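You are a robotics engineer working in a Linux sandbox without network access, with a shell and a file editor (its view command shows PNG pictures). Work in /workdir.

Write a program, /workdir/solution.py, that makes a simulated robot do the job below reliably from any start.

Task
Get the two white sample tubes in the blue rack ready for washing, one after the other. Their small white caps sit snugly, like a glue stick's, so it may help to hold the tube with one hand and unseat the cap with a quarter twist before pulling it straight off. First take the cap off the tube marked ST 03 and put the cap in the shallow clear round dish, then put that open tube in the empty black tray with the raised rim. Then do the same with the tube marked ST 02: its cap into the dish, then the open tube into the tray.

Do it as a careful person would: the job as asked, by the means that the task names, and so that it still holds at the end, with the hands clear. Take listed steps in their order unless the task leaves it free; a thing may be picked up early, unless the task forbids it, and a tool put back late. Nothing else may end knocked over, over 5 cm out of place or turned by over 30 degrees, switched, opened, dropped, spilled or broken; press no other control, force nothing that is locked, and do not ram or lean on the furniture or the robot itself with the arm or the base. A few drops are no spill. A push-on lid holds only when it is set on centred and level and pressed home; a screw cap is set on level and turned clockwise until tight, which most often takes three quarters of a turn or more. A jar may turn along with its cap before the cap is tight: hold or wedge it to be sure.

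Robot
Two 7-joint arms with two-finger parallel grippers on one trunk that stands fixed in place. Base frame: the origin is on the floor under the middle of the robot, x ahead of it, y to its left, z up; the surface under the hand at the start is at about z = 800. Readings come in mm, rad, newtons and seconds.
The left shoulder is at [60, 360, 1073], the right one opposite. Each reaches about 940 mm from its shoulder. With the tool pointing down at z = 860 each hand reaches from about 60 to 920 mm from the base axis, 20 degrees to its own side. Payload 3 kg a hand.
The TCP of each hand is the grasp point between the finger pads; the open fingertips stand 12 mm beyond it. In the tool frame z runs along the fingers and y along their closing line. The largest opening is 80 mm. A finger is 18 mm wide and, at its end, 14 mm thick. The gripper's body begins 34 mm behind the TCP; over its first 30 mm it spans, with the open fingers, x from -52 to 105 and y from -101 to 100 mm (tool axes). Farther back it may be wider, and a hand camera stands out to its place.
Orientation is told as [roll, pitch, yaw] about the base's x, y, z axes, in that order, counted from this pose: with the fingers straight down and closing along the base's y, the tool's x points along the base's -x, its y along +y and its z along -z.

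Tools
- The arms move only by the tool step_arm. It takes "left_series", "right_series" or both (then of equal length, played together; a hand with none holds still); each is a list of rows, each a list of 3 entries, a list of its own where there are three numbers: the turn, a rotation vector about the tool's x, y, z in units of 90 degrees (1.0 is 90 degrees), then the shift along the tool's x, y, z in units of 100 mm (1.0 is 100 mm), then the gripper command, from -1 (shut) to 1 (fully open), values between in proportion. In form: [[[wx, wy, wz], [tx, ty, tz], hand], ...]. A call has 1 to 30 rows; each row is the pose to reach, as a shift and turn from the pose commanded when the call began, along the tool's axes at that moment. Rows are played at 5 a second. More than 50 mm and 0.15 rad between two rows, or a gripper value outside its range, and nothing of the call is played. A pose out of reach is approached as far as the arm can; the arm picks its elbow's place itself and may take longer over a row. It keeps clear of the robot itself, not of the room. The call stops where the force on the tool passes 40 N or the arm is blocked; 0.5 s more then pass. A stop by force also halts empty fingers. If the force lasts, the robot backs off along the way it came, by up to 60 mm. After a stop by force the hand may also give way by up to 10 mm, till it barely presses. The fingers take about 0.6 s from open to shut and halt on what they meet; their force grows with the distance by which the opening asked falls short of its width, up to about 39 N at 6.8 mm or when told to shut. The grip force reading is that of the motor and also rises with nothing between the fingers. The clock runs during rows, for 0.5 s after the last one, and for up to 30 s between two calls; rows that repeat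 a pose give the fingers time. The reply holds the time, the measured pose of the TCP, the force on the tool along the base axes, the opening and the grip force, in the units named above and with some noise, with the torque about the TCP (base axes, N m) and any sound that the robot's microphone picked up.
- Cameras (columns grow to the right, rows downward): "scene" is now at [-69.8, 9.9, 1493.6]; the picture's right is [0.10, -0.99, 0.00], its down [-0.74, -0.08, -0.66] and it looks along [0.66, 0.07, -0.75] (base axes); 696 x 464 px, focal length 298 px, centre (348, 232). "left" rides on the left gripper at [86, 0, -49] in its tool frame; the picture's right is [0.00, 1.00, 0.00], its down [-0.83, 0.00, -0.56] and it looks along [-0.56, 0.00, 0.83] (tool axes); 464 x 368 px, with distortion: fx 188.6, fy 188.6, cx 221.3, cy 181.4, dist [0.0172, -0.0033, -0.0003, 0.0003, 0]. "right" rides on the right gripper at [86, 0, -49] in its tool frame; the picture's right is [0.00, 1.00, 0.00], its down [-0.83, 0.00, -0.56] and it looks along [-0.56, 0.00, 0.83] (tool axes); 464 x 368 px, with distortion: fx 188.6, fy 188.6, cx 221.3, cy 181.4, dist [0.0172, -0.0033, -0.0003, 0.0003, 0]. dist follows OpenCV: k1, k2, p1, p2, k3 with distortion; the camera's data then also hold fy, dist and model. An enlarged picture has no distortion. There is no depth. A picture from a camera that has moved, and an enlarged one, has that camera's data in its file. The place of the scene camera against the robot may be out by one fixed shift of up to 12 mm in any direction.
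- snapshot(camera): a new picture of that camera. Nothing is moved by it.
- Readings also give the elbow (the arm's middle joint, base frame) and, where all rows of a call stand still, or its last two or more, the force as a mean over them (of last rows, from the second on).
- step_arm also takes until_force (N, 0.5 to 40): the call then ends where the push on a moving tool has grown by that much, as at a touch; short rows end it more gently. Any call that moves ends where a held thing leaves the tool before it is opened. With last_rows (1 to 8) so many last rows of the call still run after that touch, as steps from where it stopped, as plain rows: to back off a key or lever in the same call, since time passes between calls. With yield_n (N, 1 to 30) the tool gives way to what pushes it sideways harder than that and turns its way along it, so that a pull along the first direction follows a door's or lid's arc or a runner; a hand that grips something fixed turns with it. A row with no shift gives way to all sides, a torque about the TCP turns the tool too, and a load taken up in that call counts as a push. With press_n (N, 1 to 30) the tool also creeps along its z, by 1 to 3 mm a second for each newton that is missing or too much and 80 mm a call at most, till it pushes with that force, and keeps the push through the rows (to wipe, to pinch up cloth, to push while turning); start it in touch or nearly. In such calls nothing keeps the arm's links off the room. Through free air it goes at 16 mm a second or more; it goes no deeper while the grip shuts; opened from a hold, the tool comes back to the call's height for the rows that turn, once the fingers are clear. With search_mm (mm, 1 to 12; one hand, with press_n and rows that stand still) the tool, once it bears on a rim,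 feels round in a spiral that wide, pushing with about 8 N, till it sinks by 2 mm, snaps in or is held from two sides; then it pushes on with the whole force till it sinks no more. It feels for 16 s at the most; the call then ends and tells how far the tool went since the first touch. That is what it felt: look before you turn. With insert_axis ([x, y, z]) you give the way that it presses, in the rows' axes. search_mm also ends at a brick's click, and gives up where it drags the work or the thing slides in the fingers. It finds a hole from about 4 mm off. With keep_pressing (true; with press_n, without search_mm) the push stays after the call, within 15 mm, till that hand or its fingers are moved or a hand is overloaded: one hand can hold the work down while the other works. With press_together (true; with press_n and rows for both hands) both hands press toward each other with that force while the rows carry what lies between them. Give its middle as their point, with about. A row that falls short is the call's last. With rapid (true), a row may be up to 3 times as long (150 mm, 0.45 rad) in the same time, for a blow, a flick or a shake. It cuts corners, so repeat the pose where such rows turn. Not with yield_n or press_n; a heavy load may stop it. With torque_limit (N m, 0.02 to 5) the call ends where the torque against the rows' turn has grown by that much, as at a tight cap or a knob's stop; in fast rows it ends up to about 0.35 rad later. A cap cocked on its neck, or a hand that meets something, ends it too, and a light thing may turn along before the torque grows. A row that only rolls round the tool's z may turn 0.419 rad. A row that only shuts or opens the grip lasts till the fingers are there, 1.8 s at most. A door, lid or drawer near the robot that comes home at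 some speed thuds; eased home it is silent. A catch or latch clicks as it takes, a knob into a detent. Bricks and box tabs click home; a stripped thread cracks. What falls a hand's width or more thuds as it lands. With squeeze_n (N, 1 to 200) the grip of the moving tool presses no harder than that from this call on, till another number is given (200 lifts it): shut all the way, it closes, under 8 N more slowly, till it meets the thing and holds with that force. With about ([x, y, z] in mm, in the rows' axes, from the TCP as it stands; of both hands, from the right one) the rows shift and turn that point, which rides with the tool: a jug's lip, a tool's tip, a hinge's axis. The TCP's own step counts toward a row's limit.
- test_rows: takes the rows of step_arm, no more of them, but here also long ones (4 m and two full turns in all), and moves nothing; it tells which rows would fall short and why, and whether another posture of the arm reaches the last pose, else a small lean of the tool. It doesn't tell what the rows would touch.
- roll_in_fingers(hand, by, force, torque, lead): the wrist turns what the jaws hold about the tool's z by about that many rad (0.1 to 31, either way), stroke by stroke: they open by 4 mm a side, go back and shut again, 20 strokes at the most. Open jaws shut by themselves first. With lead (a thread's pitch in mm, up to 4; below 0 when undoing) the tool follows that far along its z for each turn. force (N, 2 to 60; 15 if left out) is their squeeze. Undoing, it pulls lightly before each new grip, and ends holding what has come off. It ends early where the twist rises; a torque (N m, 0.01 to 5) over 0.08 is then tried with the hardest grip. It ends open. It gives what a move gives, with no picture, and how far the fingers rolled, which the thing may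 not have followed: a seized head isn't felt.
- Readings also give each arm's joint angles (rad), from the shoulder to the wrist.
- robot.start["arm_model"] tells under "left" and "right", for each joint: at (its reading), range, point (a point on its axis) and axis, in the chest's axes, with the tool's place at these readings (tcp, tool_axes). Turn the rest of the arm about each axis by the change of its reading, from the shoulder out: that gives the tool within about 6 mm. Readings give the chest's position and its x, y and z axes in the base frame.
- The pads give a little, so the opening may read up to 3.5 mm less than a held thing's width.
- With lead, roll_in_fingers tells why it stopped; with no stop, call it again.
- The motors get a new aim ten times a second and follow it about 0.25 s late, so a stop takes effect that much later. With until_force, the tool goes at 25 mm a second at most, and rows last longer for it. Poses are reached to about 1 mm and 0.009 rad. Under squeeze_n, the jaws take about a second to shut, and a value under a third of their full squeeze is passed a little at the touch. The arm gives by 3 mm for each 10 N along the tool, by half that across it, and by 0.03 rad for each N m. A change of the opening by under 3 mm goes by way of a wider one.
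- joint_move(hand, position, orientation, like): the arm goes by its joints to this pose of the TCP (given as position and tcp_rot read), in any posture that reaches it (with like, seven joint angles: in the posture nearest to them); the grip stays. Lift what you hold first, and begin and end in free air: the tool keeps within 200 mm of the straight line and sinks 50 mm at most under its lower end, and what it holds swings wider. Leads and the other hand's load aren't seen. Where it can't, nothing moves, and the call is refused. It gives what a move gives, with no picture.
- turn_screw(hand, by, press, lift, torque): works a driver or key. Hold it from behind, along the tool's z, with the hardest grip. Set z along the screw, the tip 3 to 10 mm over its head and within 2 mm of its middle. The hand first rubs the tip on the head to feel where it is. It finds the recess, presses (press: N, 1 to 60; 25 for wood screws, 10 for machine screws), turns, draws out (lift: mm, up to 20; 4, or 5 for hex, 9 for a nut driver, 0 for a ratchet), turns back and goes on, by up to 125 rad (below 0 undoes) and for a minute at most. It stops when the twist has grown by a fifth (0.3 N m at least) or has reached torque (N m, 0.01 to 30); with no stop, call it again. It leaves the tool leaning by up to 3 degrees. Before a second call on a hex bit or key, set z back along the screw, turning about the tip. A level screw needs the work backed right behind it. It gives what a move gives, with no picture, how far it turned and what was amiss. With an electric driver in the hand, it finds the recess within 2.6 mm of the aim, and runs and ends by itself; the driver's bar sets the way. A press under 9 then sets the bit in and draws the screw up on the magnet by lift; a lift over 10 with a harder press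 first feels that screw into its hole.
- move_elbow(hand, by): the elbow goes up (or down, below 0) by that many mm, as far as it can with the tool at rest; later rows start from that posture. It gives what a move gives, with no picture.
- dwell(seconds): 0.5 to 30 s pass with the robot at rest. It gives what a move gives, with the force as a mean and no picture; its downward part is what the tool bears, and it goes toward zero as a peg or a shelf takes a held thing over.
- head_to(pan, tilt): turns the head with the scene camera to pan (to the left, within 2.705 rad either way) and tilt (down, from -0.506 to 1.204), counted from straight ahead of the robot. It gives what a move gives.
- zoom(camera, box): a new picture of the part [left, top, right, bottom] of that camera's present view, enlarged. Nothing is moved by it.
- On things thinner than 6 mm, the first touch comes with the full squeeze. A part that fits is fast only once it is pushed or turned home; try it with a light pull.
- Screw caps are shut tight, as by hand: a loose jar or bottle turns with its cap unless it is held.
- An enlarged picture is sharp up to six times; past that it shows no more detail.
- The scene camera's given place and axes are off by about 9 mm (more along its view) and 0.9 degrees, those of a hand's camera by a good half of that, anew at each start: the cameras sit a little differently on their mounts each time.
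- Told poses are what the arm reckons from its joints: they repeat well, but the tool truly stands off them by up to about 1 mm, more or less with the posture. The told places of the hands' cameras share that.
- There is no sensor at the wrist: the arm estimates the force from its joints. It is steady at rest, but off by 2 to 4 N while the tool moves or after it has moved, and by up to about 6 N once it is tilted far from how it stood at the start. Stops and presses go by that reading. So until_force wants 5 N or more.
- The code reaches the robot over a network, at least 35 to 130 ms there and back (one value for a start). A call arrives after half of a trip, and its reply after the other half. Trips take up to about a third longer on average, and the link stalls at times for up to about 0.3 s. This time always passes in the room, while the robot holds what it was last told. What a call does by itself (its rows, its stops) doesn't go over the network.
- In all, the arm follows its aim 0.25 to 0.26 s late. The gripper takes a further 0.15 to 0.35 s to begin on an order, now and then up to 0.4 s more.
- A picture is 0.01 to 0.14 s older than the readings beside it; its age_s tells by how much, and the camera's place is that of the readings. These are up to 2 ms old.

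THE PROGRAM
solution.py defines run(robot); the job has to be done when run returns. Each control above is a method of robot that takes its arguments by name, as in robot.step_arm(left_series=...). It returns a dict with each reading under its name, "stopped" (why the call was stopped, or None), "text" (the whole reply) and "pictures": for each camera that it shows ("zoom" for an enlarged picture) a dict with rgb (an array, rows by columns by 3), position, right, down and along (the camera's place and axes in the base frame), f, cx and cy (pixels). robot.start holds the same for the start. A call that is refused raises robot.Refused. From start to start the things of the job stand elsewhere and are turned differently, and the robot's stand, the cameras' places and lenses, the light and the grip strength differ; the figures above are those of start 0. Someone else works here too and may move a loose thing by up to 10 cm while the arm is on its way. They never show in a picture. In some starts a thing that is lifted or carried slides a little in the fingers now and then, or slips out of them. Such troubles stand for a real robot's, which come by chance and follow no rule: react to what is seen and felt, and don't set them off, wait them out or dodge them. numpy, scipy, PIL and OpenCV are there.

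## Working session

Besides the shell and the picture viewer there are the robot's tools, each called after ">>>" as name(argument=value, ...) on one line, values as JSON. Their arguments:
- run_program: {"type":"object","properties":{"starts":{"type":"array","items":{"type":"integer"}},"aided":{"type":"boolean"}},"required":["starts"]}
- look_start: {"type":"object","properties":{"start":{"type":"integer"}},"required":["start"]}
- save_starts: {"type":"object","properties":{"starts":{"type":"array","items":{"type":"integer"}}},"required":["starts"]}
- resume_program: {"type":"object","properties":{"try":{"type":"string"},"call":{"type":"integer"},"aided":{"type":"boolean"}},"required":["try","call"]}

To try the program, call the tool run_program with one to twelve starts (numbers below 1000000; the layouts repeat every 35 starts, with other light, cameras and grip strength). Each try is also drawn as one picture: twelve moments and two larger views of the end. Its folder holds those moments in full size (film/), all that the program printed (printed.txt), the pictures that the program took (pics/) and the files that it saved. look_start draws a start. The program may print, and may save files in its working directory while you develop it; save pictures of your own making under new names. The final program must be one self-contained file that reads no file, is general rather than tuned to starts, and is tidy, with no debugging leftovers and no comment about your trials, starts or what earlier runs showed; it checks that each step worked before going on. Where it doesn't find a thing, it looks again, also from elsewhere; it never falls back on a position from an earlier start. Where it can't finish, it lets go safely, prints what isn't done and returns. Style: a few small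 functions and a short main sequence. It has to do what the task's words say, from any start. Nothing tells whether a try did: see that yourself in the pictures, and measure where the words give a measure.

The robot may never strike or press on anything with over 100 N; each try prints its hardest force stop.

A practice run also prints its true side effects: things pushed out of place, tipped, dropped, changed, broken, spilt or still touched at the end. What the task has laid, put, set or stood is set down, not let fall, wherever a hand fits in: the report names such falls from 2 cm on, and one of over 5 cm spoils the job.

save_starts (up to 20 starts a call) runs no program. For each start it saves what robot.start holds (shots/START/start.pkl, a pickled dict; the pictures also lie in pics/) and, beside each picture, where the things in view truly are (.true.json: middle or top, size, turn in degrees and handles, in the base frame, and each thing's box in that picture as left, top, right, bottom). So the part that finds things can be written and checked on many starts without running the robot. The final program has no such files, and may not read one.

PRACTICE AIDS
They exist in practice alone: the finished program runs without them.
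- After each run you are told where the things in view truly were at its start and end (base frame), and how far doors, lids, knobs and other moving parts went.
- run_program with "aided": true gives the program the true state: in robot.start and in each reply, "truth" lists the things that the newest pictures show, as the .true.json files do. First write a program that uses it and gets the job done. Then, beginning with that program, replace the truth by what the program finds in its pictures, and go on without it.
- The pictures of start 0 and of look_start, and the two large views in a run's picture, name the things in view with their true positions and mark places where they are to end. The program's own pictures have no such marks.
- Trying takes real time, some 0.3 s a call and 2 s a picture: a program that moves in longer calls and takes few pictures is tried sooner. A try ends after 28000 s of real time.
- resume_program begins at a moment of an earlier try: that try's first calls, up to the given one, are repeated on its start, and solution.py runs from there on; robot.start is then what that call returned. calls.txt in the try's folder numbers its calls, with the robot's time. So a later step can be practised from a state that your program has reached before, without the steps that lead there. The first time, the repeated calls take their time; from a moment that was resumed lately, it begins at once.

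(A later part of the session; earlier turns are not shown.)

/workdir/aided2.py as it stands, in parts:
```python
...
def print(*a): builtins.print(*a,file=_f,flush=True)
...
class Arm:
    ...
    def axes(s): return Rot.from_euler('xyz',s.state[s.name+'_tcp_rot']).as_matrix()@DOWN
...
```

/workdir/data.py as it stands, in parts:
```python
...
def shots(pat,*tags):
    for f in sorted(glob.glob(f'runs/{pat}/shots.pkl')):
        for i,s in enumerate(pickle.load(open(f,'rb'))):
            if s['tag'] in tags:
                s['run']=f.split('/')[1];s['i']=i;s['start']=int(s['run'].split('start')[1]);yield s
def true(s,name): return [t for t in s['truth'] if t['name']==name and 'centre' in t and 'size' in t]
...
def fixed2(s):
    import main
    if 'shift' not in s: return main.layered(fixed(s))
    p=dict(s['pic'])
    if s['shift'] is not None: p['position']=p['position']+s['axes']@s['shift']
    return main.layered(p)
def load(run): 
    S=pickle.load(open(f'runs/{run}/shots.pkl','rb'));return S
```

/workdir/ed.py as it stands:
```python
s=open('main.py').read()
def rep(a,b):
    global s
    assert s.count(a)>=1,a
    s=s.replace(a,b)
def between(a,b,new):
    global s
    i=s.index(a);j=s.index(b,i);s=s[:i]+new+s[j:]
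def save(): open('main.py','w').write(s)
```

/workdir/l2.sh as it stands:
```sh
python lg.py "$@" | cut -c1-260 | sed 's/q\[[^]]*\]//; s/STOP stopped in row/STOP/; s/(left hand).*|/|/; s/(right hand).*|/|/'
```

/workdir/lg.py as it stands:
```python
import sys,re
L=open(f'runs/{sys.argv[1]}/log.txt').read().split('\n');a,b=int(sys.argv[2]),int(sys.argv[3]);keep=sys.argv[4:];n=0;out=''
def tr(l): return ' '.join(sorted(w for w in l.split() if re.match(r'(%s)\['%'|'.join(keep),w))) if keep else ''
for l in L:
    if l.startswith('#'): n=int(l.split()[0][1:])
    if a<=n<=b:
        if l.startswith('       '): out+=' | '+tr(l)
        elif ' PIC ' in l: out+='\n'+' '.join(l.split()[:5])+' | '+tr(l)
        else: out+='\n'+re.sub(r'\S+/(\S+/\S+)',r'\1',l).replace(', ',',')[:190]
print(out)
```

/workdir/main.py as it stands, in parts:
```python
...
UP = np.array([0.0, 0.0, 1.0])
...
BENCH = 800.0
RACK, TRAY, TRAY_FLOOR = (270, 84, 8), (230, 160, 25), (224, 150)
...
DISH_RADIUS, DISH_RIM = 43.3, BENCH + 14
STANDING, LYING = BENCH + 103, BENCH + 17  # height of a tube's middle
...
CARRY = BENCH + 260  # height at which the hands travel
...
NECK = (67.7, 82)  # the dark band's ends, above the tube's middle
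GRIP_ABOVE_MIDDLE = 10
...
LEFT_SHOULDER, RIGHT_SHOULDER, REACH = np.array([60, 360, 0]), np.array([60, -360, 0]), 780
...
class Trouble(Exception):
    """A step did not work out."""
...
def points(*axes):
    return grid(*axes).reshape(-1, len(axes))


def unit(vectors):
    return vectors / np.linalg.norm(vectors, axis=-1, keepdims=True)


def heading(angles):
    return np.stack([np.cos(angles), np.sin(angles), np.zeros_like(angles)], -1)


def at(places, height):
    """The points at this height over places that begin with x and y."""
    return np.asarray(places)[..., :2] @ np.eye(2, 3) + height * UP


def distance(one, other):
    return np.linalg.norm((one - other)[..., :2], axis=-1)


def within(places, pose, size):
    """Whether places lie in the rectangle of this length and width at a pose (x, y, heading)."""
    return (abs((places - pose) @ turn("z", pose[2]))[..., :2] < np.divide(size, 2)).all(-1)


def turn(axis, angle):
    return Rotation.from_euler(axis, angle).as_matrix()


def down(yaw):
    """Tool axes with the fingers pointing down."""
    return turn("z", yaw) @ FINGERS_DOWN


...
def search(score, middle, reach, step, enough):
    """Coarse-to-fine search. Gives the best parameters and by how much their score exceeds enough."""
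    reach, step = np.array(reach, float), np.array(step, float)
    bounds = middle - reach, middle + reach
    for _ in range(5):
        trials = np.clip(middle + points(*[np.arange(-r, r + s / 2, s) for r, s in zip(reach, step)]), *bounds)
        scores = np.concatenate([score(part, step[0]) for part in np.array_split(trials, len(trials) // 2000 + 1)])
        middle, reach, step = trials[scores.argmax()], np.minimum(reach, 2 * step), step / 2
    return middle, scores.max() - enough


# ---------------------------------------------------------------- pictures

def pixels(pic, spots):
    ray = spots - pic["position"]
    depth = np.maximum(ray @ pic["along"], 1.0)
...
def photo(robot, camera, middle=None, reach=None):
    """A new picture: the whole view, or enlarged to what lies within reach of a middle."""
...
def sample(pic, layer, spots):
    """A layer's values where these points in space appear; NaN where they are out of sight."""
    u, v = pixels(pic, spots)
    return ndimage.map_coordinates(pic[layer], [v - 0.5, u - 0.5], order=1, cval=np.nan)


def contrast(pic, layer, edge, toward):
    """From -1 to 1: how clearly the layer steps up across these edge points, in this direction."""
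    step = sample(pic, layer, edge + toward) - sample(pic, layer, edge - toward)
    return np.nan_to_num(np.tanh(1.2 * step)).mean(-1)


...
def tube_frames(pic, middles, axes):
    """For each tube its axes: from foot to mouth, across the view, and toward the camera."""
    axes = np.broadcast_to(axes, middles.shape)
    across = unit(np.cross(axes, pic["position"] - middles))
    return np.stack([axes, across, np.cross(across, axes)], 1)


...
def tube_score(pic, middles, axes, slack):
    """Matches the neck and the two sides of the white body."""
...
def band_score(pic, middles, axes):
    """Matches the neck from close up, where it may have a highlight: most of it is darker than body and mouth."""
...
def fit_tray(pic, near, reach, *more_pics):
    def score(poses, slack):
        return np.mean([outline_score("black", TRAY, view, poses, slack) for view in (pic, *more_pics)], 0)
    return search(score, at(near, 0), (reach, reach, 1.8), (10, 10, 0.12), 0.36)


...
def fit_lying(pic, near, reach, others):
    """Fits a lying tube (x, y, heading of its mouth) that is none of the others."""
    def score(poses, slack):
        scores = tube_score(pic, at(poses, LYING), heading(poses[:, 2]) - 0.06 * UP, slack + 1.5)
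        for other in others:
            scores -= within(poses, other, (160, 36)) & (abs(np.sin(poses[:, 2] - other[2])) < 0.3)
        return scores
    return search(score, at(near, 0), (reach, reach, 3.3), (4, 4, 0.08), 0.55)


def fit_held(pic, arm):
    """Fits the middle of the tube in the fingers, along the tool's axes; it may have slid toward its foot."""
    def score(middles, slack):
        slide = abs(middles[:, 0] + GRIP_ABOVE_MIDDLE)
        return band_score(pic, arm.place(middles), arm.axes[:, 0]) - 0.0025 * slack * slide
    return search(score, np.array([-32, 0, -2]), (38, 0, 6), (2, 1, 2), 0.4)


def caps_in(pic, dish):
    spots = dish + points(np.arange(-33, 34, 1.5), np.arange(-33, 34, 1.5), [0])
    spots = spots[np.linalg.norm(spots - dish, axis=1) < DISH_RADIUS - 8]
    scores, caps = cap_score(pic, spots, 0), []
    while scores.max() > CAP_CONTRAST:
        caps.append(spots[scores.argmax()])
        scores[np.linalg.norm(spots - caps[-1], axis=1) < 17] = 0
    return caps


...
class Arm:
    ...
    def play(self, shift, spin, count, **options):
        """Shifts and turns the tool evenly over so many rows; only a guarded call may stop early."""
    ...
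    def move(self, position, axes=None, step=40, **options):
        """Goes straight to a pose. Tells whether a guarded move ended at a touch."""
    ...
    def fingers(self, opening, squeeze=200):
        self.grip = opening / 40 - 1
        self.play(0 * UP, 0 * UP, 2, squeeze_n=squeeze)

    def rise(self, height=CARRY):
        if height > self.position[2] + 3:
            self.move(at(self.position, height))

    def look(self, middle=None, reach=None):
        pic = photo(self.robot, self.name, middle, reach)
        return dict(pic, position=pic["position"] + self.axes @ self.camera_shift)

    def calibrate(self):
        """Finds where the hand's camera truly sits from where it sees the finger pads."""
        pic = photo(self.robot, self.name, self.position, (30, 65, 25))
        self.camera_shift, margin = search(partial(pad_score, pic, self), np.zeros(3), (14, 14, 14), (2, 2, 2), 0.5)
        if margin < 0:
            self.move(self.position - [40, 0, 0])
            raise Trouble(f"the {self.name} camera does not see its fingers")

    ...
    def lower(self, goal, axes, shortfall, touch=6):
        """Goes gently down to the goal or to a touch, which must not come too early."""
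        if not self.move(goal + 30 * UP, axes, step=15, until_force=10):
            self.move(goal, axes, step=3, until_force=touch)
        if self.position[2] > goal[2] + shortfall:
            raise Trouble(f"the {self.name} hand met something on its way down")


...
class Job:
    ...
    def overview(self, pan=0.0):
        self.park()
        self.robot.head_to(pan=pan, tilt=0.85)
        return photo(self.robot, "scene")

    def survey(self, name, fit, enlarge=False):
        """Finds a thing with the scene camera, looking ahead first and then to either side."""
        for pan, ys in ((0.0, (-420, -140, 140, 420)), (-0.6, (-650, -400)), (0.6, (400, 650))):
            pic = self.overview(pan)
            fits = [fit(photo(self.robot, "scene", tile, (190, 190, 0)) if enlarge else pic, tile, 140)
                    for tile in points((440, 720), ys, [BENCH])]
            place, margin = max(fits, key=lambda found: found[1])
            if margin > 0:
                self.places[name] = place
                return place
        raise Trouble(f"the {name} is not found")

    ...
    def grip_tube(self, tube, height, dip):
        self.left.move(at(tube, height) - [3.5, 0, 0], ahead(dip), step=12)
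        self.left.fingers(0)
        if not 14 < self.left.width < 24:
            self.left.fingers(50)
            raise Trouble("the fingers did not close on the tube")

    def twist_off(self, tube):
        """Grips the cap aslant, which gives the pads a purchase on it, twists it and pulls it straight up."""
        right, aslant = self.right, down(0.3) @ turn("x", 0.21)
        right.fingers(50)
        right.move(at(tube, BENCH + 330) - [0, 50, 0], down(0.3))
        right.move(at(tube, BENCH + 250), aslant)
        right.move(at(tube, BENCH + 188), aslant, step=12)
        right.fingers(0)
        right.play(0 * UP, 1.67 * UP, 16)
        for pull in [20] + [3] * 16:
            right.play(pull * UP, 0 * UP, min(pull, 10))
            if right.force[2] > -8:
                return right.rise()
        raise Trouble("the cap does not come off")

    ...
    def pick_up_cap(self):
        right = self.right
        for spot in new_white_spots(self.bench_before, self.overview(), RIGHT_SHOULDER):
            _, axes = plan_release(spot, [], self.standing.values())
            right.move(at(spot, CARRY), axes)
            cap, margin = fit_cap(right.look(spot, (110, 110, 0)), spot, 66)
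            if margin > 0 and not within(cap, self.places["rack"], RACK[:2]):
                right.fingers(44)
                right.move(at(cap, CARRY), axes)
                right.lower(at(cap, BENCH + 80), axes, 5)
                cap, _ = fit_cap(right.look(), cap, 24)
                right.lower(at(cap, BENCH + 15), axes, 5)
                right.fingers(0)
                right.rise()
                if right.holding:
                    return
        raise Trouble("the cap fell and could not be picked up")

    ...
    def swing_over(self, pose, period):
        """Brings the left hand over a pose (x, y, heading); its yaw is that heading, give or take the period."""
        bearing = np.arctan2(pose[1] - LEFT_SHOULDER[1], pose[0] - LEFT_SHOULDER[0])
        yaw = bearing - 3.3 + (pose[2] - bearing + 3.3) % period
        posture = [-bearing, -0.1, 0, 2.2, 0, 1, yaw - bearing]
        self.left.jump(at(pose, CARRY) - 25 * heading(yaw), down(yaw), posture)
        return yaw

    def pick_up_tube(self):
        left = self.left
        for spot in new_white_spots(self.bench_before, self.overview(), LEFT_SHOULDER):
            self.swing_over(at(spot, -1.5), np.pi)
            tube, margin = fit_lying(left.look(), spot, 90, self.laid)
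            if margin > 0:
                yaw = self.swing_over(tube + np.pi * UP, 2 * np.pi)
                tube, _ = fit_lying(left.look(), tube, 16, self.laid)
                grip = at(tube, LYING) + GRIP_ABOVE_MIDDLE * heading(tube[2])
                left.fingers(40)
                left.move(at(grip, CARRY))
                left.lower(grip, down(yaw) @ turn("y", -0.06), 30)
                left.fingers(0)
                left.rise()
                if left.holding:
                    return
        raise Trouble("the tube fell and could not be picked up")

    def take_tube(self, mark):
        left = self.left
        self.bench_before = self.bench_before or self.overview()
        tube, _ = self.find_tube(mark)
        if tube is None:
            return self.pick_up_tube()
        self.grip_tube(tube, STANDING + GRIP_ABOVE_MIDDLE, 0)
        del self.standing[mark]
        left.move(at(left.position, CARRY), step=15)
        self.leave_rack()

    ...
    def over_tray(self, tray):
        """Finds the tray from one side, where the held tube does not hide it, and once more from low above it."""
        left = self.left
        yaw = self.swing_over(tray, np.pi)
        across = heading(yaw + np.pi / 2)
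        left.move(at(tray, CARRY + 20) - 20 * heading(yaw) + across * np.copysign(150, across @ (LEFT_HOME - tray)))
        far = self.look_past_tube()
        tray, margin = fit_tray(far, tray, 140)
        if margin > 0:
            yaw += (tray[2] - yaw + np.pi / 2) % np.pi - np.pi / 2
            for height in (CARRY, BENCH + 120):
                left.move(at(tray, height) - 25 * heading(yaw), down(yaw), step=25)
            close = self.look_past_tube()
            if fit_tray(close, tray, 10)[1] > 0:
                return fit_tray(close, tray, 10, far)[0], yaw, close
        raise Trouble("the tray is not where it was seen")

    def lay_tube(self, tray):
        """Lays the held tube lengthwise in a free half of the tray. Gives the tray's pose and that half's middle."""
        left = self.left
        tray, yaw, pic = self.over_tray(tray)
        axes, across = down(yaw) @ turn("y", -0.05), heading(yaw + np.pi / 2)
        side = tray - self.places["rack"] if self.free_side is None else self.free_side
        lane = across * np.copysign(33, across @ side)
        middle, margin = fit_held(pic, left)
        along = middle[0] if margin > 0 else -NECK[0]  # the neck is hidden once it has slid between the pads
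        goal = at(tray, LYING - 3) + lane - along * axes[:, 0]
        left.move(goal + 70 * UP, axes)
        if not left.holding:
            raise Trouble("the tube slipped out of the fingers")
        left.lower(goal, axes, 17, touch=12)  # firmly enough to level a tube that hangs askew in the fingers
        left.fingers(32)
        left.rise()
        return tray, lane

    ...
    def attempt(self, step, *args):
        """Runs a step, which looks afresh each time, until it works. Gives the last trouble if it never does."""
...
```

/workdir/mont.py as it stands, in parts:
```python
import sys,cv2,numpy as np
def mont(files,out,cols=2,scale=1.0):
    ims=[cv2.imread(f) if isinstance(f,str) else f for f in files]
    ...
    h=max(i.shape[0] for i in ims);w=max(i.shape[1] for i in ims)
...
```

View /workdir/v/a.png

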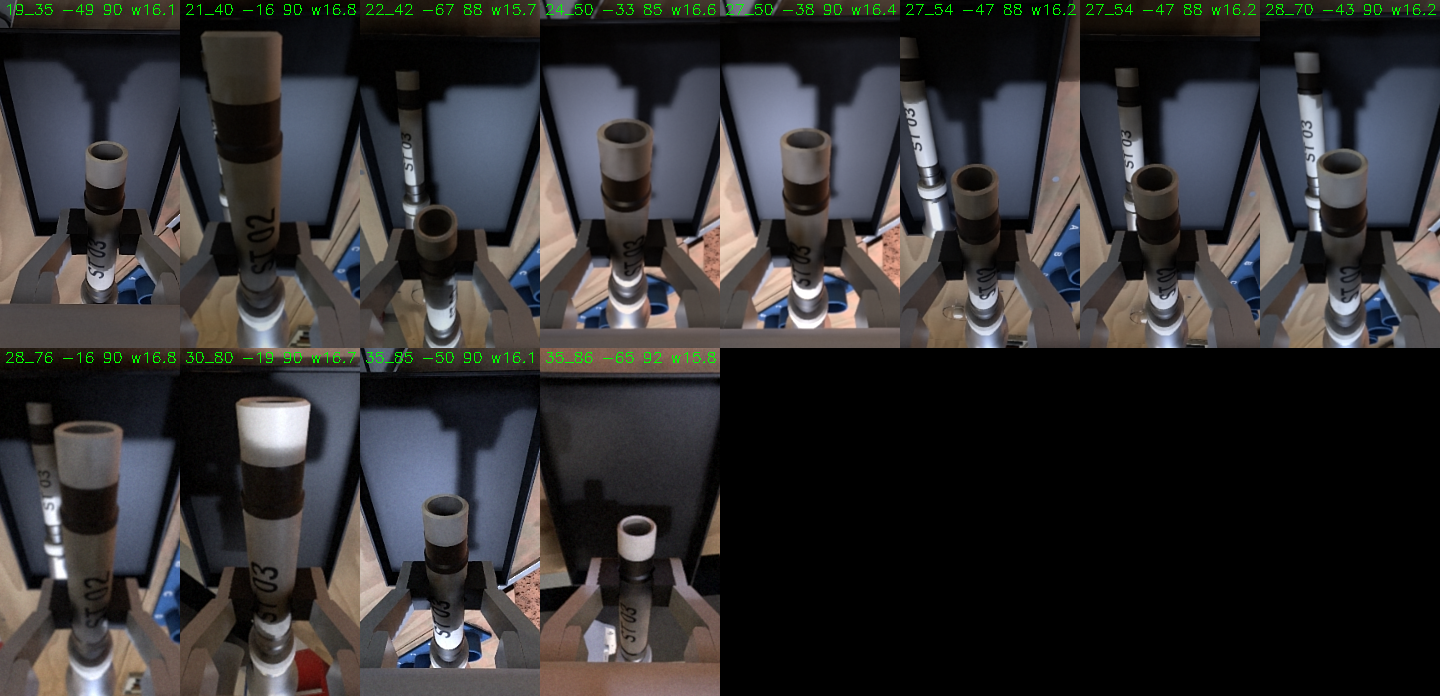

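```bash
cd /workdir && cat > t19.py <<'E'
from data import *
import main,pickle
from main import *
D=[];prev=None
for s in shots('0[1-9]*','look_past_tube'):
    T=true(s,'sample tube')
    if not T or s['width']<10: continue
    t=min(T,key=lambda t:np.linalg.norm(np.array(t['centre'])-s['pos']))
    c=(np.array(t['centre'],float)-s['pos'])@s['axes']
    if np.linalg.norm(c)>100: continue
    s['c']=c;s['tilt']=t['tilt']
    if s['pos'][2]>950: prev=s;continue
    if prev and prev['run']==s['run'] and prev['i']==s['i']-1: s['far']=prev
    D.append(s)
pickle.dump(D,open('held.pkl','wb'));print(len(D),sum('far' in s for s in D))
print([(s['run'],s['c'][0].round(),s['far']['c'][0].round()) for s in D if 'far' in s and abs(s['c'][0]-s['far']['c'][0])>3])
E
python t19.py
cat > t33.py <<'E'
from data import *
import main,pickle
from main import *
D=pickle.load(open('held.pkl','rb'))
class A: 
    def __init__(s,d): s.position=d['pos'];s.axes=d['axes'];s.width=d['width']
    def place(s,p): return s.position+p@s.axes.T
def parts(pic,arm,m):
    middles=arm.place(m);frames = tube_frames(pic, middles, arm.axes[:,0])
    patch = points(np.arange(0, 10, 3), np.arange(-6, 7, 2), [7])
    body, neck, mouth = [sample(pic, "light", middles[:, None] + (patch + [height, 0, 0]) @ frames) for height in (NECK[0] - 12, NECK[0] + 2, NECK[1] + 2)]
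    return np.percentile(body, 15, 1),np.percentile(neck, 60, 1),np.percentile(mouth, 15, 1)
if __name__=='__main__':
  R=[]
  for s in D:
    p=fixed2(s);a=A(s);x=s['c'][0]
    b,q=search(lambda m,k:band_score(p,a.place(m),a.axes[:,0]),np.array([x,0,-2]),(6,0,6),(2,1,2),0)
    B,N,M=[v[0] for v in parts(p,a,b[None])];R.append((B-N,M-N,B-M))
    if x<-16 or B-M>.2: print(s['run'],s['i'],x.round(),b.round(),round(q,2),np.round(R[-1],2))
  R=np.array(R);print(np.percentile(R,[0,5,50,95,100],0).round(2))
  s=[s for s in D if s['run']=='035_start86'][0];print(parts(fixed2(s),A(s),np.array([[-24.62,0.0,-3.75]])))
E
python t33.py
```

```text
157 19
[]
019_start35 27 -49.0 [-47.   0.   4.] 0.94 [ 0.59  1.63 -1.05]
021_start40 49 -16.0 [-17.   0.   4.] 1.0 [ 1.03  1.04 -0.01]
022_start42 51 -67.0 [-62.   0.  -4.] 0.93 [ 0.55  0.6  -0.05]
024_start50 35 -33.0 [-34.   0.   2.] 0.99 [ 0.92  1.06 -0.15]
027_start50 35 -38.0 [-39.   0.   4.] 0.99 [ 0.95  1.12 -0.16]
027_start54 54 -47.0 [-48.   0.   3.] 0.97 [ 0.71  1.   -0.28]
027_start54 55 -47.0 [-49.   0.   4.] 0.98 [ 0.76  1.02 -0.26]
028_start70 53 -43.0 [-43.   0.   3.] 0.98 [ 0.77  1.47 -0.7 ]
028_start76 53 -16.0 [-19.   0.   2.] 1.0 [ 1.   1.1 -0.1]
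030_start78 55 -11.0 [-10.   0.   4.] 1.0 [1.53 1.33 0.2 ]
030_start79 78 -12.0 [-17.   0.  -7.] 1.0 [1.54 1.06 0.48]
030_start80 37 -19.0 [-22.   0.   4.] 1.0 [ 1.23  1.25 -0.01]
035_start85 36 -50.0 [-50.   0.   4.] 0.98 [ 0.78  1.62 -0.84]
035_start86 36 -65.0 [-59.   0.   2.] 0.64 [ 0.25  0.64 -0.39]
[[ 0.25  0.44 -1.05]
 [ 0.54  0.96 -0.59]
 [ 1.26  1.31 -0.01]
 [ 1.53  1.6   0.14]
 [ 1.62  1.97  0.48]]
(array([3.8160436], dtype=float32), array([3.3059676], dtype=float32), array([3.8045518], dtype=float32))
```

```bash
cd /workdir && cat > t34.py <<'E'
from t33 import *
def sides(pic,arm,m,k):
    middles=arm.place(m);fr=tube_frames(pic,middles,arm.axes[:,0]);o=[]
    for side in(-1,1):
        for hs,r in(([70,74,78],8.3),([85,89,93],8.1)):
            edge=middles[:,None]+points(hs,[r*side],[1])@fr
            o.append(abs(contrast(pic,'white',edge,-side*1.5*fr[:,1:2])))
    return np.mean(o,0)
def band(p,a,m): return band_score(p,a.place(m),a.axes[:,0])
def ev(name,f,DD):
  R=[]
  for s in DD:
    p=fixed2(s);a=A(s);x=s['c'][0]
    M=points(np.arange(-72,7,1),[0],np.arange(-8,7,2));sc=f(s,p,a,M)
    near=abs(M[:,0]-x)<9;far=abs(M[:,0]-x)>14
    R.append((sc[near].max(),sc[far].max(),M[sc.argmax(),0]-x))
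    if x<-30 or R[-1][0]-R[-1][1]<.12: print(name,s['run'],s['i'],x.round(),np.round(R[-1],2),M[far][sc[far].argmax()])
  R=np.array(R);print(name,np.percentile(R,[0,5,50,95,100],0).round(2).T.tolist())
ev('band',lambda s,p,a,M:band(p,a,M)-.003*abs(M[:,0]+10),D)
ev('band+sides',lambda s,p,a,M:band(p,a,M)+sides(p,a,M,1)-.003*abs(M[:,0]+10),D)
ev('pair',lambda s,p,a,M:np.minimum(band(p,a,M),band(fixed2(s['far']),A(s['far']),M))-.003*abs(M[:,0]+10),[s for s in D if 'far' in s])
E
python t34.py
```

```text
band 019_start35 27 -49.0 [ 0.83 -0.03 -0.95] [-1.  0. -8.]
band 022_start42 51 -67.0 [0.76 0.39 4.31] [-50.   0.   6.]
band 024_start50 35 -33.0 [0.92 0.69 1.9 ] [-59.   0.  -4.]
band 027_start50 35 -38.0 [0.91 0.53 2.8 ] [-56.   0.  -8.]
band 027_start54 54 -47.0 [ 0.84 -0.04 -5.88] [ 4.  0. -8.]
band 027_start54 55 -47.0 [ 0.86 -0.04 -2.71] [ 4.  0. -8.]
band 028_start70 53 -43.0 [0.88 0.18 7.03] [-72.   0.   4.]
band 030_start71 63 -10.0 [ 0.88  0.78 -1.41] [-65.   0.   0.]
band 030_start79 78 -12.0 [ 0.98  0.95 -3.97] [-27.   0.   4.]
band 030_start79 80 -12.0 [ 0.98  0.95 -4.41] [-26.   0.   2.]
band 035_start85 36 -50.0 [0.85 0.02 3.86] [-34.   0.  -8.]
band 035_start86 36 -65.0 [ 0.51  0.77 41.2 ] [-24.   0.  -4.]
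band [[0.51, 0.86, 1.0, 1.0, 1.0], [-0.05, -0.04, 0.45, 0.79, 0.95], [-6.48, -3.48, -0.35, 2.81, 41.2]]
band+sides 019_start35 27 -49.0 [ 1.54  0.16 -0.95] [ 0.  0. -4.]
band+sides 022_start42 51 -67.0 [ 1.19  0.87 -4.69] [-50.   0.   6.]
band+sides 024_start50 35 -33.0 [ 1.55  1.12 -4.1 ] [-55.   0.  -6.]
band+sides 027_start50 35 -38.0 [ 1.48  0.93 -0.2 ] [-67.   0.  -2.]
band+sides 027_start54 54 -47.0 [ 1.19  0.33 -5.88] [ 4.  0. -8.]
band+sides 027_start54 55 -47.0 [ 1.57  0.18 -2.71] [ 4.  0. -6.]
band+sides 028_start70 53 -43.0 [ 1.55  0.79 -0.97] [-61.   0.  -2.]
band+sides 030_start82 42 -9.0 [ 1.36  1.31 -0.66] [-54.   0.  -6.]
band+sides 033_start88 40 -9.0 [ 1.64  1.55 -3.23] [-63.   0.   0.]
band+sides 035_start85 36 -50.0 [1.56 0.29 0.86] [-34.   0.  -8.]
band+sides 035_start86 36 -65.0 [ 1.17  1.18 11.2 ] [-51.   0.  -4.]
band+sides 035_start88 36 -10.0 [ 1.61  1.51 -1.89] [-64.   0.   0.]
band+sides [[1.08, 1.37, 1.75, 1.92, 1.96], [0.16, 0.36, 1.07, 1.48, 1.55], [-6.97, -5.47, 0.66, 3.04, 11.2]]
pair 019_start35 27 -49.0 [ 0.83 -0.03 -0.95] [-1.  0. -8.]
pair 035_start85 36 -50.0 [0.85 0.02 3.86] [-34.   0.  -8.]
pair 035_start86 36 -65.0 [ 0.22  0.45 12.2 ] [-50.   0.  -6.]
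pair [[0.22, 0.75, 0.99, 1.0, 1.0], [-0.05, -0.05, 0.02, 0.46, 0.63], [-4.25, -1.73, -0.45, 4.69, 12.2]]
```

```bash
cd /workdir && cat > t35.py <<'E'
exec(open('t34.py').read().split("ev('band',")[0])
DD=[s for s in D if 'far' in s]
ev('mean',lambda s,p,a,M:.6*band(p,a,M)+.4*band(fixed2(s['far']),A(s['far']),M)-.003*abs(M[:,0]+10),DD)
ev('mean+s',lambda s,p,a,M:.6*band(p,a,M)+.4*band(fixed2(s['far']),A(s['far']),M)+.4*sides(p,a,M,1)-.003*abs(M[:,0]+10),DD)
E
python t35.py
cat > t36.py <<'E'
from data import *
import main,time
from main import *
def score(pic,poses,slack,foot):
    m,ax=at(poses,LYING),heading(poses[:,2])-0.06*UP;slack+=1.5
    s=tube_score(pic,m,ax,slack)
    if not foot: return s
    fr=tube_frames(pic,m,ax);f=0
    for side in(-1,1):
        edge=m[:,None]+np.r_[points(np.arange(-80,-44,7),[11.5*side],[0]),points([-33,-28],[14*side],[0])]@fr
        f=f+contrast(pic,'white',edge,-side*slack*fr[:,1:2])/2
    return (3*s+f)/4
R={0:[],1:[]};L=[]
for s in shots('0[23]*','put_tube','pick_up_tube'):
    if s['cam']!='left' or s['run']<'021': continue
    T=[t for t in true(s,'sample tube') if t['tilt']>60 and t['centre'][2]<840]
    if not T: continue
    t=min(T,key=lambda t:np.linalg.norm(np.array(t['centre'])[:2]-s['pos'][:2]));c=np.array(t['centre'],float);p=fixed2(s);o=''
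    if np.linalg.norm(c[:2]-s['pos'][:2])>120: continue
    s['c']=c;s['t']=t;L.append(s)
    for foot in(0,1):
        b,q=search(lambda a,k:score(p,a,k,foot),at(c,0),(16,16,3.3),(4,4,.08),0)
        f,qf=search(lambda a,k:score(p,a,k,foot),at(b,b[2]+np.pi),(70,70,.2),(4,4,.08),0)
        R[foot].append((q,qf));o+=f' {np.round(b-c)[:2]} {q:.2f} {qf:.2f} {(f-b)@heading(b[2]):.0f}|'
    if t['tilt']!=94 or q<.62 or R[0][-1][0]-R[0][-1][1]<.12: print(s['run'],s['i'],t['tilt'],o)
for k in R: A=np.array(R[k]);print(k,len(A),A.min(0).round(2),A.mean(0).round(2),A.max(0).round(2),(A[:,0]-A[:,1]).min().round(2))
pickle.dump(L,open('lying.pkl','wb'))
E
time python t36.py
```

```text
mean 019_start35 27 -49.0 [ 0.83 -0.03 -0.95] [-1.  0. -8.]
mean 035_start85 36 -50.0 [0.87 0.21 4.86] [-34.   0.  -8.]
mean 035_start86 36 -65.0 [ 0.35  0.46 12.2 ] [-47.   0.  -8.]
mean [[0.35, 0.78, 0.99, 1.0, 1.0], [-0.04, -0.04, 0.18, 0.48, 0.67], [-4.25, -1.73, -0.45, 5.59, 12.2]]
mean+s 019_start35 27 -49.0 [ 1.12  0.05 -0.95] [-1.  0. -8.]
mean+s 035_start85 36 -50.0 [1.14 0.32 0.86] [-34.   0.  -8.]
mean+s 035_start86 36 -65.0 [ 0.61  0.66 12.2 ] [-51.   0.  -4.]
mean+s [[0.61, 0.91, 1.29, 1.37, 1.37], [0.05, 0.12, 0.38, 0.83, 0.88], [-4.25, -1.28, 0.11, 3.04, 12.2]]
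022_start42 52 102  [ 1. -1.] 0.76 0.59 30| [ 0. -2.] 0.62 0.48 8|
022_start44 48 94  [ 1. -3.] 0.84 0.73 53| [ 0. -2.] 0.76 0.51 26|
024_start49 40 87  [ 3. -4.] 0.77 0.62 49| [ 2. -3.] 0.71 0.44 24|
024_start49 41 87  [-1. -2.] 0.80 0.66 53| [-2. -1.] 0.67 0.51 52|
024_start49 47 87  [ 3. -3.] 0.76 0.62 51| [ 2. -3.] 0.69 0.42 24|
024_start49 48 87  [-1. -2.] 0.81 0.67 52| [-2. -1.] 0.70 0.52 53|
024_start49 54 87  [ 3. -3.] 0.76 0.61 51| [ 2. -3.] 0.70 0.48 51|
024_start49 55 87  [-2. -2.] 0.81 0.67 53| [-2. -1.] 0.69 0.52 52|
024_start50 36 94  [-2. -0.] 0.72 0.45 -41| [-2. -0.] 0.58 0.38 -41|
024_start56 36 94  [-2.  0.] 0.72 0.50 59| [-2. -1.] 0.59 0.33 -34|
024_start56 57 94  [-1.  0.] 0.69 0.39 -34| [-1. -0.] 0.57 0.32 -35|
024_start57 38 94  [-2.  0.] 0.76 0.54 59| [-2. -1.] 0.60 0.38 -34|
027_start50 36 94  [-2. -0.] 0.72 0.51 58| [-1. -0.] 0.59 0.29 -33|
027_start50 54 94  [-2.  0.] 0.73 0.52 60| [-2.  0.] 0.59 0.30 -39|
027_start53 41 89  [-0. -4.] 0.81 0.67 57| [-1. -3.] 0.74 0.40 -26|
027_start53 42 89  [0. 0.] 0.80 0.66 52| [-2.  0.] 0.70 0.52 59|
028_start57 37 94  [-0.  0.] 0.76 0.46 -41| [2. 1.] 0.58 0.38 -35|
028_start57 56 94  [-1.  0.] 0.73 0.47 -36| [-2.  0.] 0.58 0.40 -40|
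028_start59 36 94  [1. 2.] 0.75 0.54 60| [1. 1.] 0.61 0.34 -32|
028_start59 54 94  [0. 2.] 0.76 0.53 60| [0. 1.] 0.62 0.37 -33|
028_start70 54 94  [1. 0.] 0.74 0.46 21| [-0. -0.] 0.61 0.36 -37|
030_start79 41 94  [ 2. -1.] 0.65 0.50 59| [1. 0.] 0.59 0.30 -22|
030_start79 51 100  [ 2. -1.] 0.69 0.48 41| [ 2. -1.] 0.62 0.36 -41|
030_start79 52 100  [ 1. -0.] 0.73 0.48 19| [0. 0.] 0.65 0.35 -38|
035_start79 53 94  [-0. -1.] 0.86 0.75 53| [-0.  0.] 0.75 0.52 -41|
035_start86 37 100  [ 1. -3.] 0.87 0.70 54| [ 1. -5.] 0.74 0.49 14|
035_start86 44 100  [ 2. -4.] 0.81 0.54 -43| [ 2. -2.] 0.74 0.53 -43|
035_start86 45 100  [ 2. -3.] 0.88 0.70 50| [ 2. -2.] 0.74 0.52 18|
035_start86 63 87  [ 6. -6.] 0.81 0.69 54| [ 5. -5.] 0.74 0.45 -41|
035_start86 64 87  [-3. -2.] 0.86 0.62 -47| [-4. -1.] 0.78 0.61 -46|
035_start86 67 94  [-16. -10.] 0.35 0.31 68| [-16.  -6.] 0.28 0.27 -9|
0 114 [0.35 0.31] [0.81 0.57] [0.92 0.78] 0.04
1 114 [0.28 0.27] [0.71 0.45] [0.86 0.62] 0.01
real	0m33.944s
user	0m33.458s
sys	0m0.544s
```

```bash
cd /workdir && sh l2.sh 035_start86 192 252 tube tray | grep -v "views_of\|face_rack\|overview\|fit_standing" | sed 's/tube\[685,-99,903\]\/-80\/0//' | cut -c1-200
```

```text
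#192 229.0 left park_left/leave_rack  [513.1,-10.9,1059.6] F [-1.2,-0.2,0.3] w 49.9 0.1   | tray[459,148,812]/79/0 tube[468,181,817]/-100/94 
#193 231.9 left park_left/jump joint_move [469.8,400.3,1180.0] F [0.7,-0.2,-1.7] w 49.9 0.0   | tube[468,181,817]/-100/94 
#196 234.8 left swing_over/jump joint_move [493.9,206.4,1059.7] F [-0.5,-0.6,-0.2] w 49.9 0.1   | tray[459,148,812]/79/0 tube[468,181,817]/-100/94 
#197 PIC 55 left put_tube/take_tube/pick_up_tube | tray[459,148,812]/79/0 tube[468,181,817]/-100/94 
   FIT fit_lying [470.25,181.0,-0.2] 0.2
#198 238.8 left swing_over/jump joint_move [494.9,175.9,1060.1] F [0.1,0.5,0.0] w 49.9 0.1   | tray[459,148,812]/79/0 tube[468,181,817]/-100/94 
#199 PIC 56 left put_tube/take_tube/pick_up_tube | tray[459,148,812]/79/0 tube[468,181,817]/-100/94 
   FIT fit_lying [470.0,177.75,-0.2] 0.29
#200 240.2 left pick_up_tube/fingers  [494.9,175.9,1060.0] F [0.1,0.0,0.4] w 39.8 0.0   | tray[459,148,812]/79/0 tube[468,181,817]/-100/94 
#201 241.0 left take_tube/pick_up_tube  [479.7,175.9,1060.3] F [0.0,-0.3,-0.2] w 39.8 0.2   | tray[459,148,812]/79/0 tube[468,181,817]/-100/94 
#202 250.1 left pick_up_tube/lower  [479.3,175.8,846.9] F [-0.5,0.4,-0.5] w 39.8 0.0   | tray[459,148,812]/79/0 tube[468,181,817]/-100/94 
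#203 252.6 left pick_up_tube/lower  [480.3,175.7,817.1] F [-1.7,0.4,-0.2] w 39.8 0.0   | tray[459,148,812]/79/0 tube[468,181,817]/-100/94 
#204 254.0 left pick_up_tube/fingers  [480.3,175.7,817.1] F [-1.4,0.4,-0.1] w 16.9 31.9   | tray[459,148,812]/79/0 tube[467,179,817]/-100/94 
#205 256.1 left pick_up_tube/rise  [478.5,175.4,1036.0] F [-0.4,1.2,-0.4] w 0.0 25.1  STOP 7 | tray[459,148,812]/79/0 tube[483,165,828]/-107/87 tube[685,-99,903]/
TROUBLE stopped in row 7 (left hand): the held thing left the tool; the commanded pose is now the measured one
#206 256.9 left park_left/rise  [479.4,175.2,1058.9] F [0.3,0.7,-1.1] w 0.0 24.5   | tray[459,148,812]/79/0 tube[483,165,828]/-107/87 
#207 259.6 left park_left/jump joint_move [469.9,400.2,1180.2] F [-0.9,1.1,-0.2] w 0.0 24.9   | tube[483,165,828]/-107/87 
   FIT fit_tray [464.38,152.5,-0.2] 0.37
   FIT fit_tray [648.12,-82.5,1.57] -0.05
   FIT fit_rack [692.5,-66.25,1.56] 0.21
   FIT fit_rack [682.75,-70.75,-1.58] 0.31
   FIT fit_leaning [723.16,-186.73,692.03,-174.73] -0.12
#221 273.8 left park_left/leave_rack  [558.0,-185.8,918.8] F [-0.5,-0.1,-0.2] w 50.4 0.1   | tray[459,148,812]/79/0 tube[483,165,828]/-107/87 
#222 275.8 left park_left/leave_rack  [513.2,-11.9,1060.8] F [-1.4,1.1,-0.5] w 50.4 0.0   | tray[459,148,812]/79/0 tube[483,165,828]/-107/87 
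#223 278.8 left park_left/jump joint_move [470.1,399.7,1179.8] F [0.1,-0.8,-0.1] w 50.4 0.1   | tube[483,165,828]/-107/87 
#226 281.6 left swing_over/jump joint_move [514.6,194.8,1059.5] F [-0.7,-0.4,0.4] w 50.4 0.0   | tray[459,148,812]/79/0 tube[483,165,828]/-107/87 
#227 PIC 63 left put_tube/take_tube/pick_up_tube | tray[459,148,812]/79/0 tube[483,165,828]/-107/87 
   FIT fit_lying [488.5,158.75,-0.33] 0.26
#228 285.8 left swing_over/jump joint_move [512.0,150.3,1059.9] F [-0.7,0.0,-1.3] w 50.4 0.1   | tray[459,148,812]/79/0 tube[483,165,828]/-107/87 
#229 PIC 64 left put_tube/take_tube/pick_up_tube | tray[459,148,812]/79/0 tube[483,165,828]/-107/87 
   FIT fit_lying [480.0,163.5,-0.28] 0.31
#230 287.1 left pick_up_tube/fingers  [512.0,150.3,1059.8] F [-0.3,0.4,-1.6] w 40.3 0.0   | tray[459,148,812]/79/0 tube[483,165,828]/-107/87 
#231 287.9 left take_tube/pick_up_tube  [489.5,161.1,1059.8] F [0.7,0.1,-0.3] w 40.3 0.0   | tray[459,148,812]/79/0 tube[483,165,828]/-107/87 
#232 296.9 left pick_up_tube/lower  [489.2,160.4,847.3] F [0.0,-0.8,0.0] w 40.3 0.0   | tray[459,148,812]/79/0 tube[483,165,828]/-107/87 
#233 299.7 left pick_up_tube/lower  [489.2,160.4,817.0] F [-0.2,-0.8,-0.7] w 40.3 0.1   | tray[459,148,812]/79/0 tube[483,165,828]/-107/87 
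#234 301.0 left pick_up_tube/fingers  [489.4,160.4,816.8] F [-0.5,-0.7,-1.1] w 0.0 22.7   | tray[459,148,812]/79/0 tube[480,164,832]/-90/85 
#235 303.0 left pick_up_tube/rise  [488.6,160.8,1059.3] F [0.7,-0.5,-2.8] w 0.0 23.1   | tray[459,148,812]/79/0 tube[477,165,1073]/-68/70 
#236 306.4 left swing_over/jump joint_move [445.9,214.8,1060.2] F [0.9,0.0,-0.5] w 0.0 23.5   | tray[459,148,812]/79/0 tube[447,201,1073]/49/67 
#237 PIC 65 left put_tube/take_tube/pick_up_tube | tray[459,148,812]/79/0 tube[447,201,1073]/49/67 
   FIT fit_lying [507.5,211.5,-0.22] 0.02
#238 310.7 left swing_over/jump joint_move [531.6,206.2,1059.9] F [0.1,-0.3,-0.5] w 0.0 23.0   | tray[459,148,812]/79/0 tube[518,210,1073]/-58/66 
#239 PIC 66 left put_tube/take_tube/pick_up_tube | tray[459,148,812]/79/0 tube[518,210,1073]/-58/66 
   FIT fit_lying [507.5,208.5,-0.18] -0.28
#240 312.4 left pick_up_tube/fingers  [531.5,206.3,1059.9] F [0.1,0.2,0.1] w 40.0 0.1   heard:thud | tray[456,145,812]/78/0 tube[618,69,827]/-93/101 
#241 313.2 left take_tube/pick_up_tube  [517.6,206.1,1060.1] F [0.9,-0.9,-0.9] w 40.0 0.1   | tray[456,145,812]/78/0 tube[618,69,827]/-93/101 
#242 322.3 left pick_up_tube/lower  [516.4,206.7,847.5] F [-0.8,-0.5,-0.1] w 40.0 0.1   | tray[456,145,812]/78/0 tube[618,69,827]/-93/101 
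#243 325.0 left pick_up_tube/lower  [517.4,206.8,816.5] F [-2.0,-1.1,-0.6] w 40.0 0.1   | tray[456,145,812]/78/0 tube[618,69,827]/-93/101 
#244 326.4 left pick_up_tube/fingers  [517.5,206.8,816.7] F [-1.4,-0.9,0.6] w 2.9 31.9   | tray[454,141,813]/77/0 tube[618,67,826]/-91/101 
#245 328.3 left pick_up_tube/rise  [518.2,207.3,1059.9] F [0.0,0.2,-3.0] w 2.9 32.4   | tray[455,142,1055]/77/0 tube[627,85,814]/-86/94 
#246 331.6 left swing_over/jump joint_move [601.7,170.5,1059.6] F [-1.1,-0.6,-1.2] w 2.9 31.8   | tray[684,130,1053]/-176/3 tube[627,85,814]/-86/94 
#247 PIC 67 left put_tube/take_tube/pick_up_tube | tray[684,130,1053]/-176/3 tube[627,85,814]/-86/94 
   FIT fit_lying [609.0,77.0,-3.13] -0.2
#248 335.6 left swing_over/jump joint_move [795.8,622.3,1058.8] F [-0.5,-0.8,-1.2] w 2.9 32.0   | tray[877,582,1052]/-176/3 tube[627,85,814]/-86/94 
#249 PIC 68 left put_tube/take_tube/pick_up_tube | tray[877,582,1052]/-176/3 tube[627,85,814]/-86/94 
   FIT fit_lying [890.0,594.75,-3.06] -0.06
TROUBLE the tube fell and could not be picked up
#250 340.1 left park_left/jump joint_move [469.7,399.9,1179.4] F [-0.2,-0.3,-1.0] w 2.9 32.0   | tray[552,360,1173]/-176/4 tube[627,85,814]/-86/94 
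   FIT fit_tray [648.12,-82.5,1.57] -0.04
```

```bash
cd /workdir && cat > e.py <<'E'
from ed import *
rep('''    return search(score, at(near, 0), (reach, reach, 3.3), (4, 4, 0.08), 0.55)
''','''    return best_of(search(score, at(near, n * np.pi / 2), (reach, reach, 0.88), (4, 4, 0.08), 0.55) for n in range(4))


def fit_propped(pics, near):
    """Adds to a lying tube's pose the height of its middle and its slope, as it may rest on something."""
    def score(poses, slack):
        middles, axes = poses[:, [0, 1, 3]], unit(heading(poses[:, 2]) + poses[:, 4:] * UP)
        return np.mean([tube_score(pic, middles, axes, slack + 0.5) for pic in pics], 0)
    return search(score, np.r_[near, LYING + 15, 0], (15, 15, 0.1, 24, 0.3), (3, 3, 0.05, 6, 0.1), 0.45)
''')
between('def fit_held','def caps_in','''def fit_held(views):
    """Fits the middle of the tube in the fingers, along the tool's axes; it may have slid toward its foot."""
    def score(middles, slack):
        scores = [band_score(pic, pic["tcp"] + middles @ pic["axes"].T, pic["axes"][:, 0]) for pic in views]
        return np.average(scores, 0, (2, 3)) - 0.0015 * slack * abs(middles[:, 0] + GRIP_ABOVE_MIDDLE)
    return search(score, np.array([-32, 0, -2]), (38, 0, 6), (2, 1, 2), 0.4)


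''')
rep('''    return middle, scores.max() - enough

''','''    return middle, scores.max() - enough


def best_of(fits):
    return max(fits, key=lambda fit: fit[1])

''')
rep('''            fits = [fit(photo(self.robot, "scene", tile, (190, 190, 0)) if enlarge else pic, tile, 140)
                    for tile in points((440, 720), ys, [BENCH])]
            place, margin = max(fits, key=lambda found: found[1])
''','''            place, margin = best_of(fit(photo(self.robot, "scene", tile, (190, 190, 0)) if enlarge else pic, tile, 140)
                                    for tile in points((440, 720), ys, [BENCH]))
''')
rep('''position=pic["position"] + self.axes @ self.camera_shift)''','''position=pic["position"] + self.axes @ self.camera_shift, tcp=self.position, axes=self.axes)''')
rep('''    def rise(self, height=CARRY):''','''    def grasp(self):
        """Shuts the fingers, and opens them again unless what they meet is as wide as a tube or a cap."""
        opening = self.width
        self.fingers(0)
        if not 14 < self.width < 24:
            self.fingers(opening)
            raise Trouble(f"the {self.name} hand missed its grasp")

    def rise(self, height=CARRY):''')
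rep('''        self.left.fingers(0)
        if not 14 < self.left.width < 24:
            self.left.fingers(50)
            raise Trouble("the fingers did not close on the tube")
''','''        self.left.grasp()
''')
rep('''        right.fingers(0)
        right.play(0 * UP, 1.67''','''        right.grasp()
        right.play(0 * UP, 1.67''')
rep('''            if margin > 0 and not within(cap, self.places["rack"], RACK[:2]):''','''            astray = distance(cap, self.places["dish"]) > DISH_RADIUS
            if margin > 0 and astray and not within(cap, self.places["rack"], RACK[:2]):''')
rep('''                right.fingers(0)
                right.rise()
                if right.holding:
                    return
        raise Trouble("the cap fell and could not be picked up")''','''                right.grasp()
                return right.rise()
        raise Trouble("the cap fell and is not found")''')
between('    def pick_up_tube','    def take_tube','''    def views_from_above(self, tube):
        """Turns the left hand along a lying tube and looks at it from either side."""
        yaw, views = self.swing_over(tube + np.pi * UP, 2 * np.pi), []
        for side in (-70, 70):
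            self.left.move(at(tube, CARRY) + side * heading(yaw + np.pi / 2))
            views.append(self.left.look(at(tube, LYING), (110, 110, 30)))
        return views

    def pick_up_tube(self):
        left = self.left
        for spot in new_white_spots(self.bench_before, self.overview(), LEFT_SHOULDER):
            self.swing_over(at(spot, -1.5), np.pi)
            tube, margin = fit_lying(left.look(), spot, 90, self.laid)
            if margin > 0:
                tube, margin = fit_propped(self.views_from_above(tube), tube)
            if margin > 0:
                axes = down(tube[2] + np.pi) @ turn("y", tube[4])
                grip = at(tube, tube[3]) + GRIP_ABOVE_MIDDLE * axes[:, 0]
                left.fingers(40)
                left.move(at(grip, CARRY))
                left.lower(grip, axes, 8)
                left.grasp()
                return left.rise()
        raise Trouble("the tube fell and is not found")

''')
rep('''                return fit_tray(close, tray, 10, far)[0], yaw, close''','''                return fit_tray(close, tray, 10, far)[0], yaw, (far, close)''')
rep('''tray, yaw, pic = self.over_tray(tray)''','''tray, yaw, views = self.over_tray(tray)''')
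rep('''fit_held(pic, left)''','''fit_held(views)''')
save()
E
python e.py; grep -h "twist_off/fingers" runs/03*/log.txt runs/028*/log.txt| sed 's/.* w //' | awk '$1<30{print $1}' | sort -n | sed -n '1p;$p'; grep -h "pick_up_cap/fingers" runs/0*/log.txt | sed 's/.* w //' | awk '$1<40{print $1}' | sort -n | tr '\n' ' '
cat > exp.py <<'E'

def new_white_spots(a,b,c): yield np.array([500.,170,812])
def run(robot):
    job=Job(robot);job.left.calibrate();job.right.calibrate();job.places['rack']=np.array([683,-70,1.56])
    job.pick_up_tube()
    print(job.attempt(job.put_tube,'ST 03'))
E
cat main.py exp.py dev.py > solution.py; ls runs/035_start86
```

```text
22.4
23.8
0.0 0.0 0.0 16.2 16.6 20.4 22.8 calls.txt
film
film.png
log.txt
pics
printed.txt
shots.pkl
solution.py
```

>>> resume_program(try="035_start86", call=223, aided=true)

```text
start 86: the program ran to its end; ended at 335 s after 36 calls; force stops 0; side effects: none; picture: runs/036_start86/film.png
truly, at the start (base frame, mm): sample tube middle [684.0, -164.0, 903.0], turned -105.0 degrees; petri dish middle [729.0, -335.0, 807.0], turned -176.0 degrees; black tube tray top [459.0, 148.0, 802.0], turned 79.0 degrees; sample tube middle [684.0, -98.0, 903.0], turned -80.0 degrees; tube cap middle [684.0, -164.0, 995.0], turned -105.0 degrees; tube cap middle [684.0, -98.0, 995.0], turned -80.0 degrees; black tube tray middle [459.0, 148.0, 812.0], turned 79.0 degrees
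truly, at the end (base frame, mm): sample tube middle [465.0, 178.0, 817.0], turned -100.0 degrees; petri dish middle [729.0, -335.0, 807.0], turned -176.0 degrees; black tube tray top [459.0, 148.0, 802.0], turned 79.0 degrees; sample tube middle [685.0, -99.0, 903.0], turned -80.0 degrees; black tube tray middle [459.0, 148.0, 812.0], turned 79.0 degrees; crust crumb middle [655.0, 259.0, 804.0], turned -71.0 degrees; tube cap middle [685.0, -99.0, 995.0], turned -80.0 degrees; crust crumb middle [734.0, 298.0, 804.0], turned 28.0 degrees; blue tube rack middle [680.0, -66.0, 819.0], turned -90.0 degrees
truly, parts that move: tester power switch turns from 0 (shut) to 18 (open) degrees: -0 at the start, -0 to -0 on the way, -0 at the end; green test button slides from 0 (shut) to 4 (open) mm: -0 at the start, -0 to -0 on the way, -0 at the end; tester lid turns from 0 (shut) to 100 (open) degrees: -0 at the start, -0 to -0 on the way, -0 at the end; vent valve turns from 0 (shut) to 90 (open) degrees: 0 at the start, 0 to 0 on the way, 0 at the end
None
```

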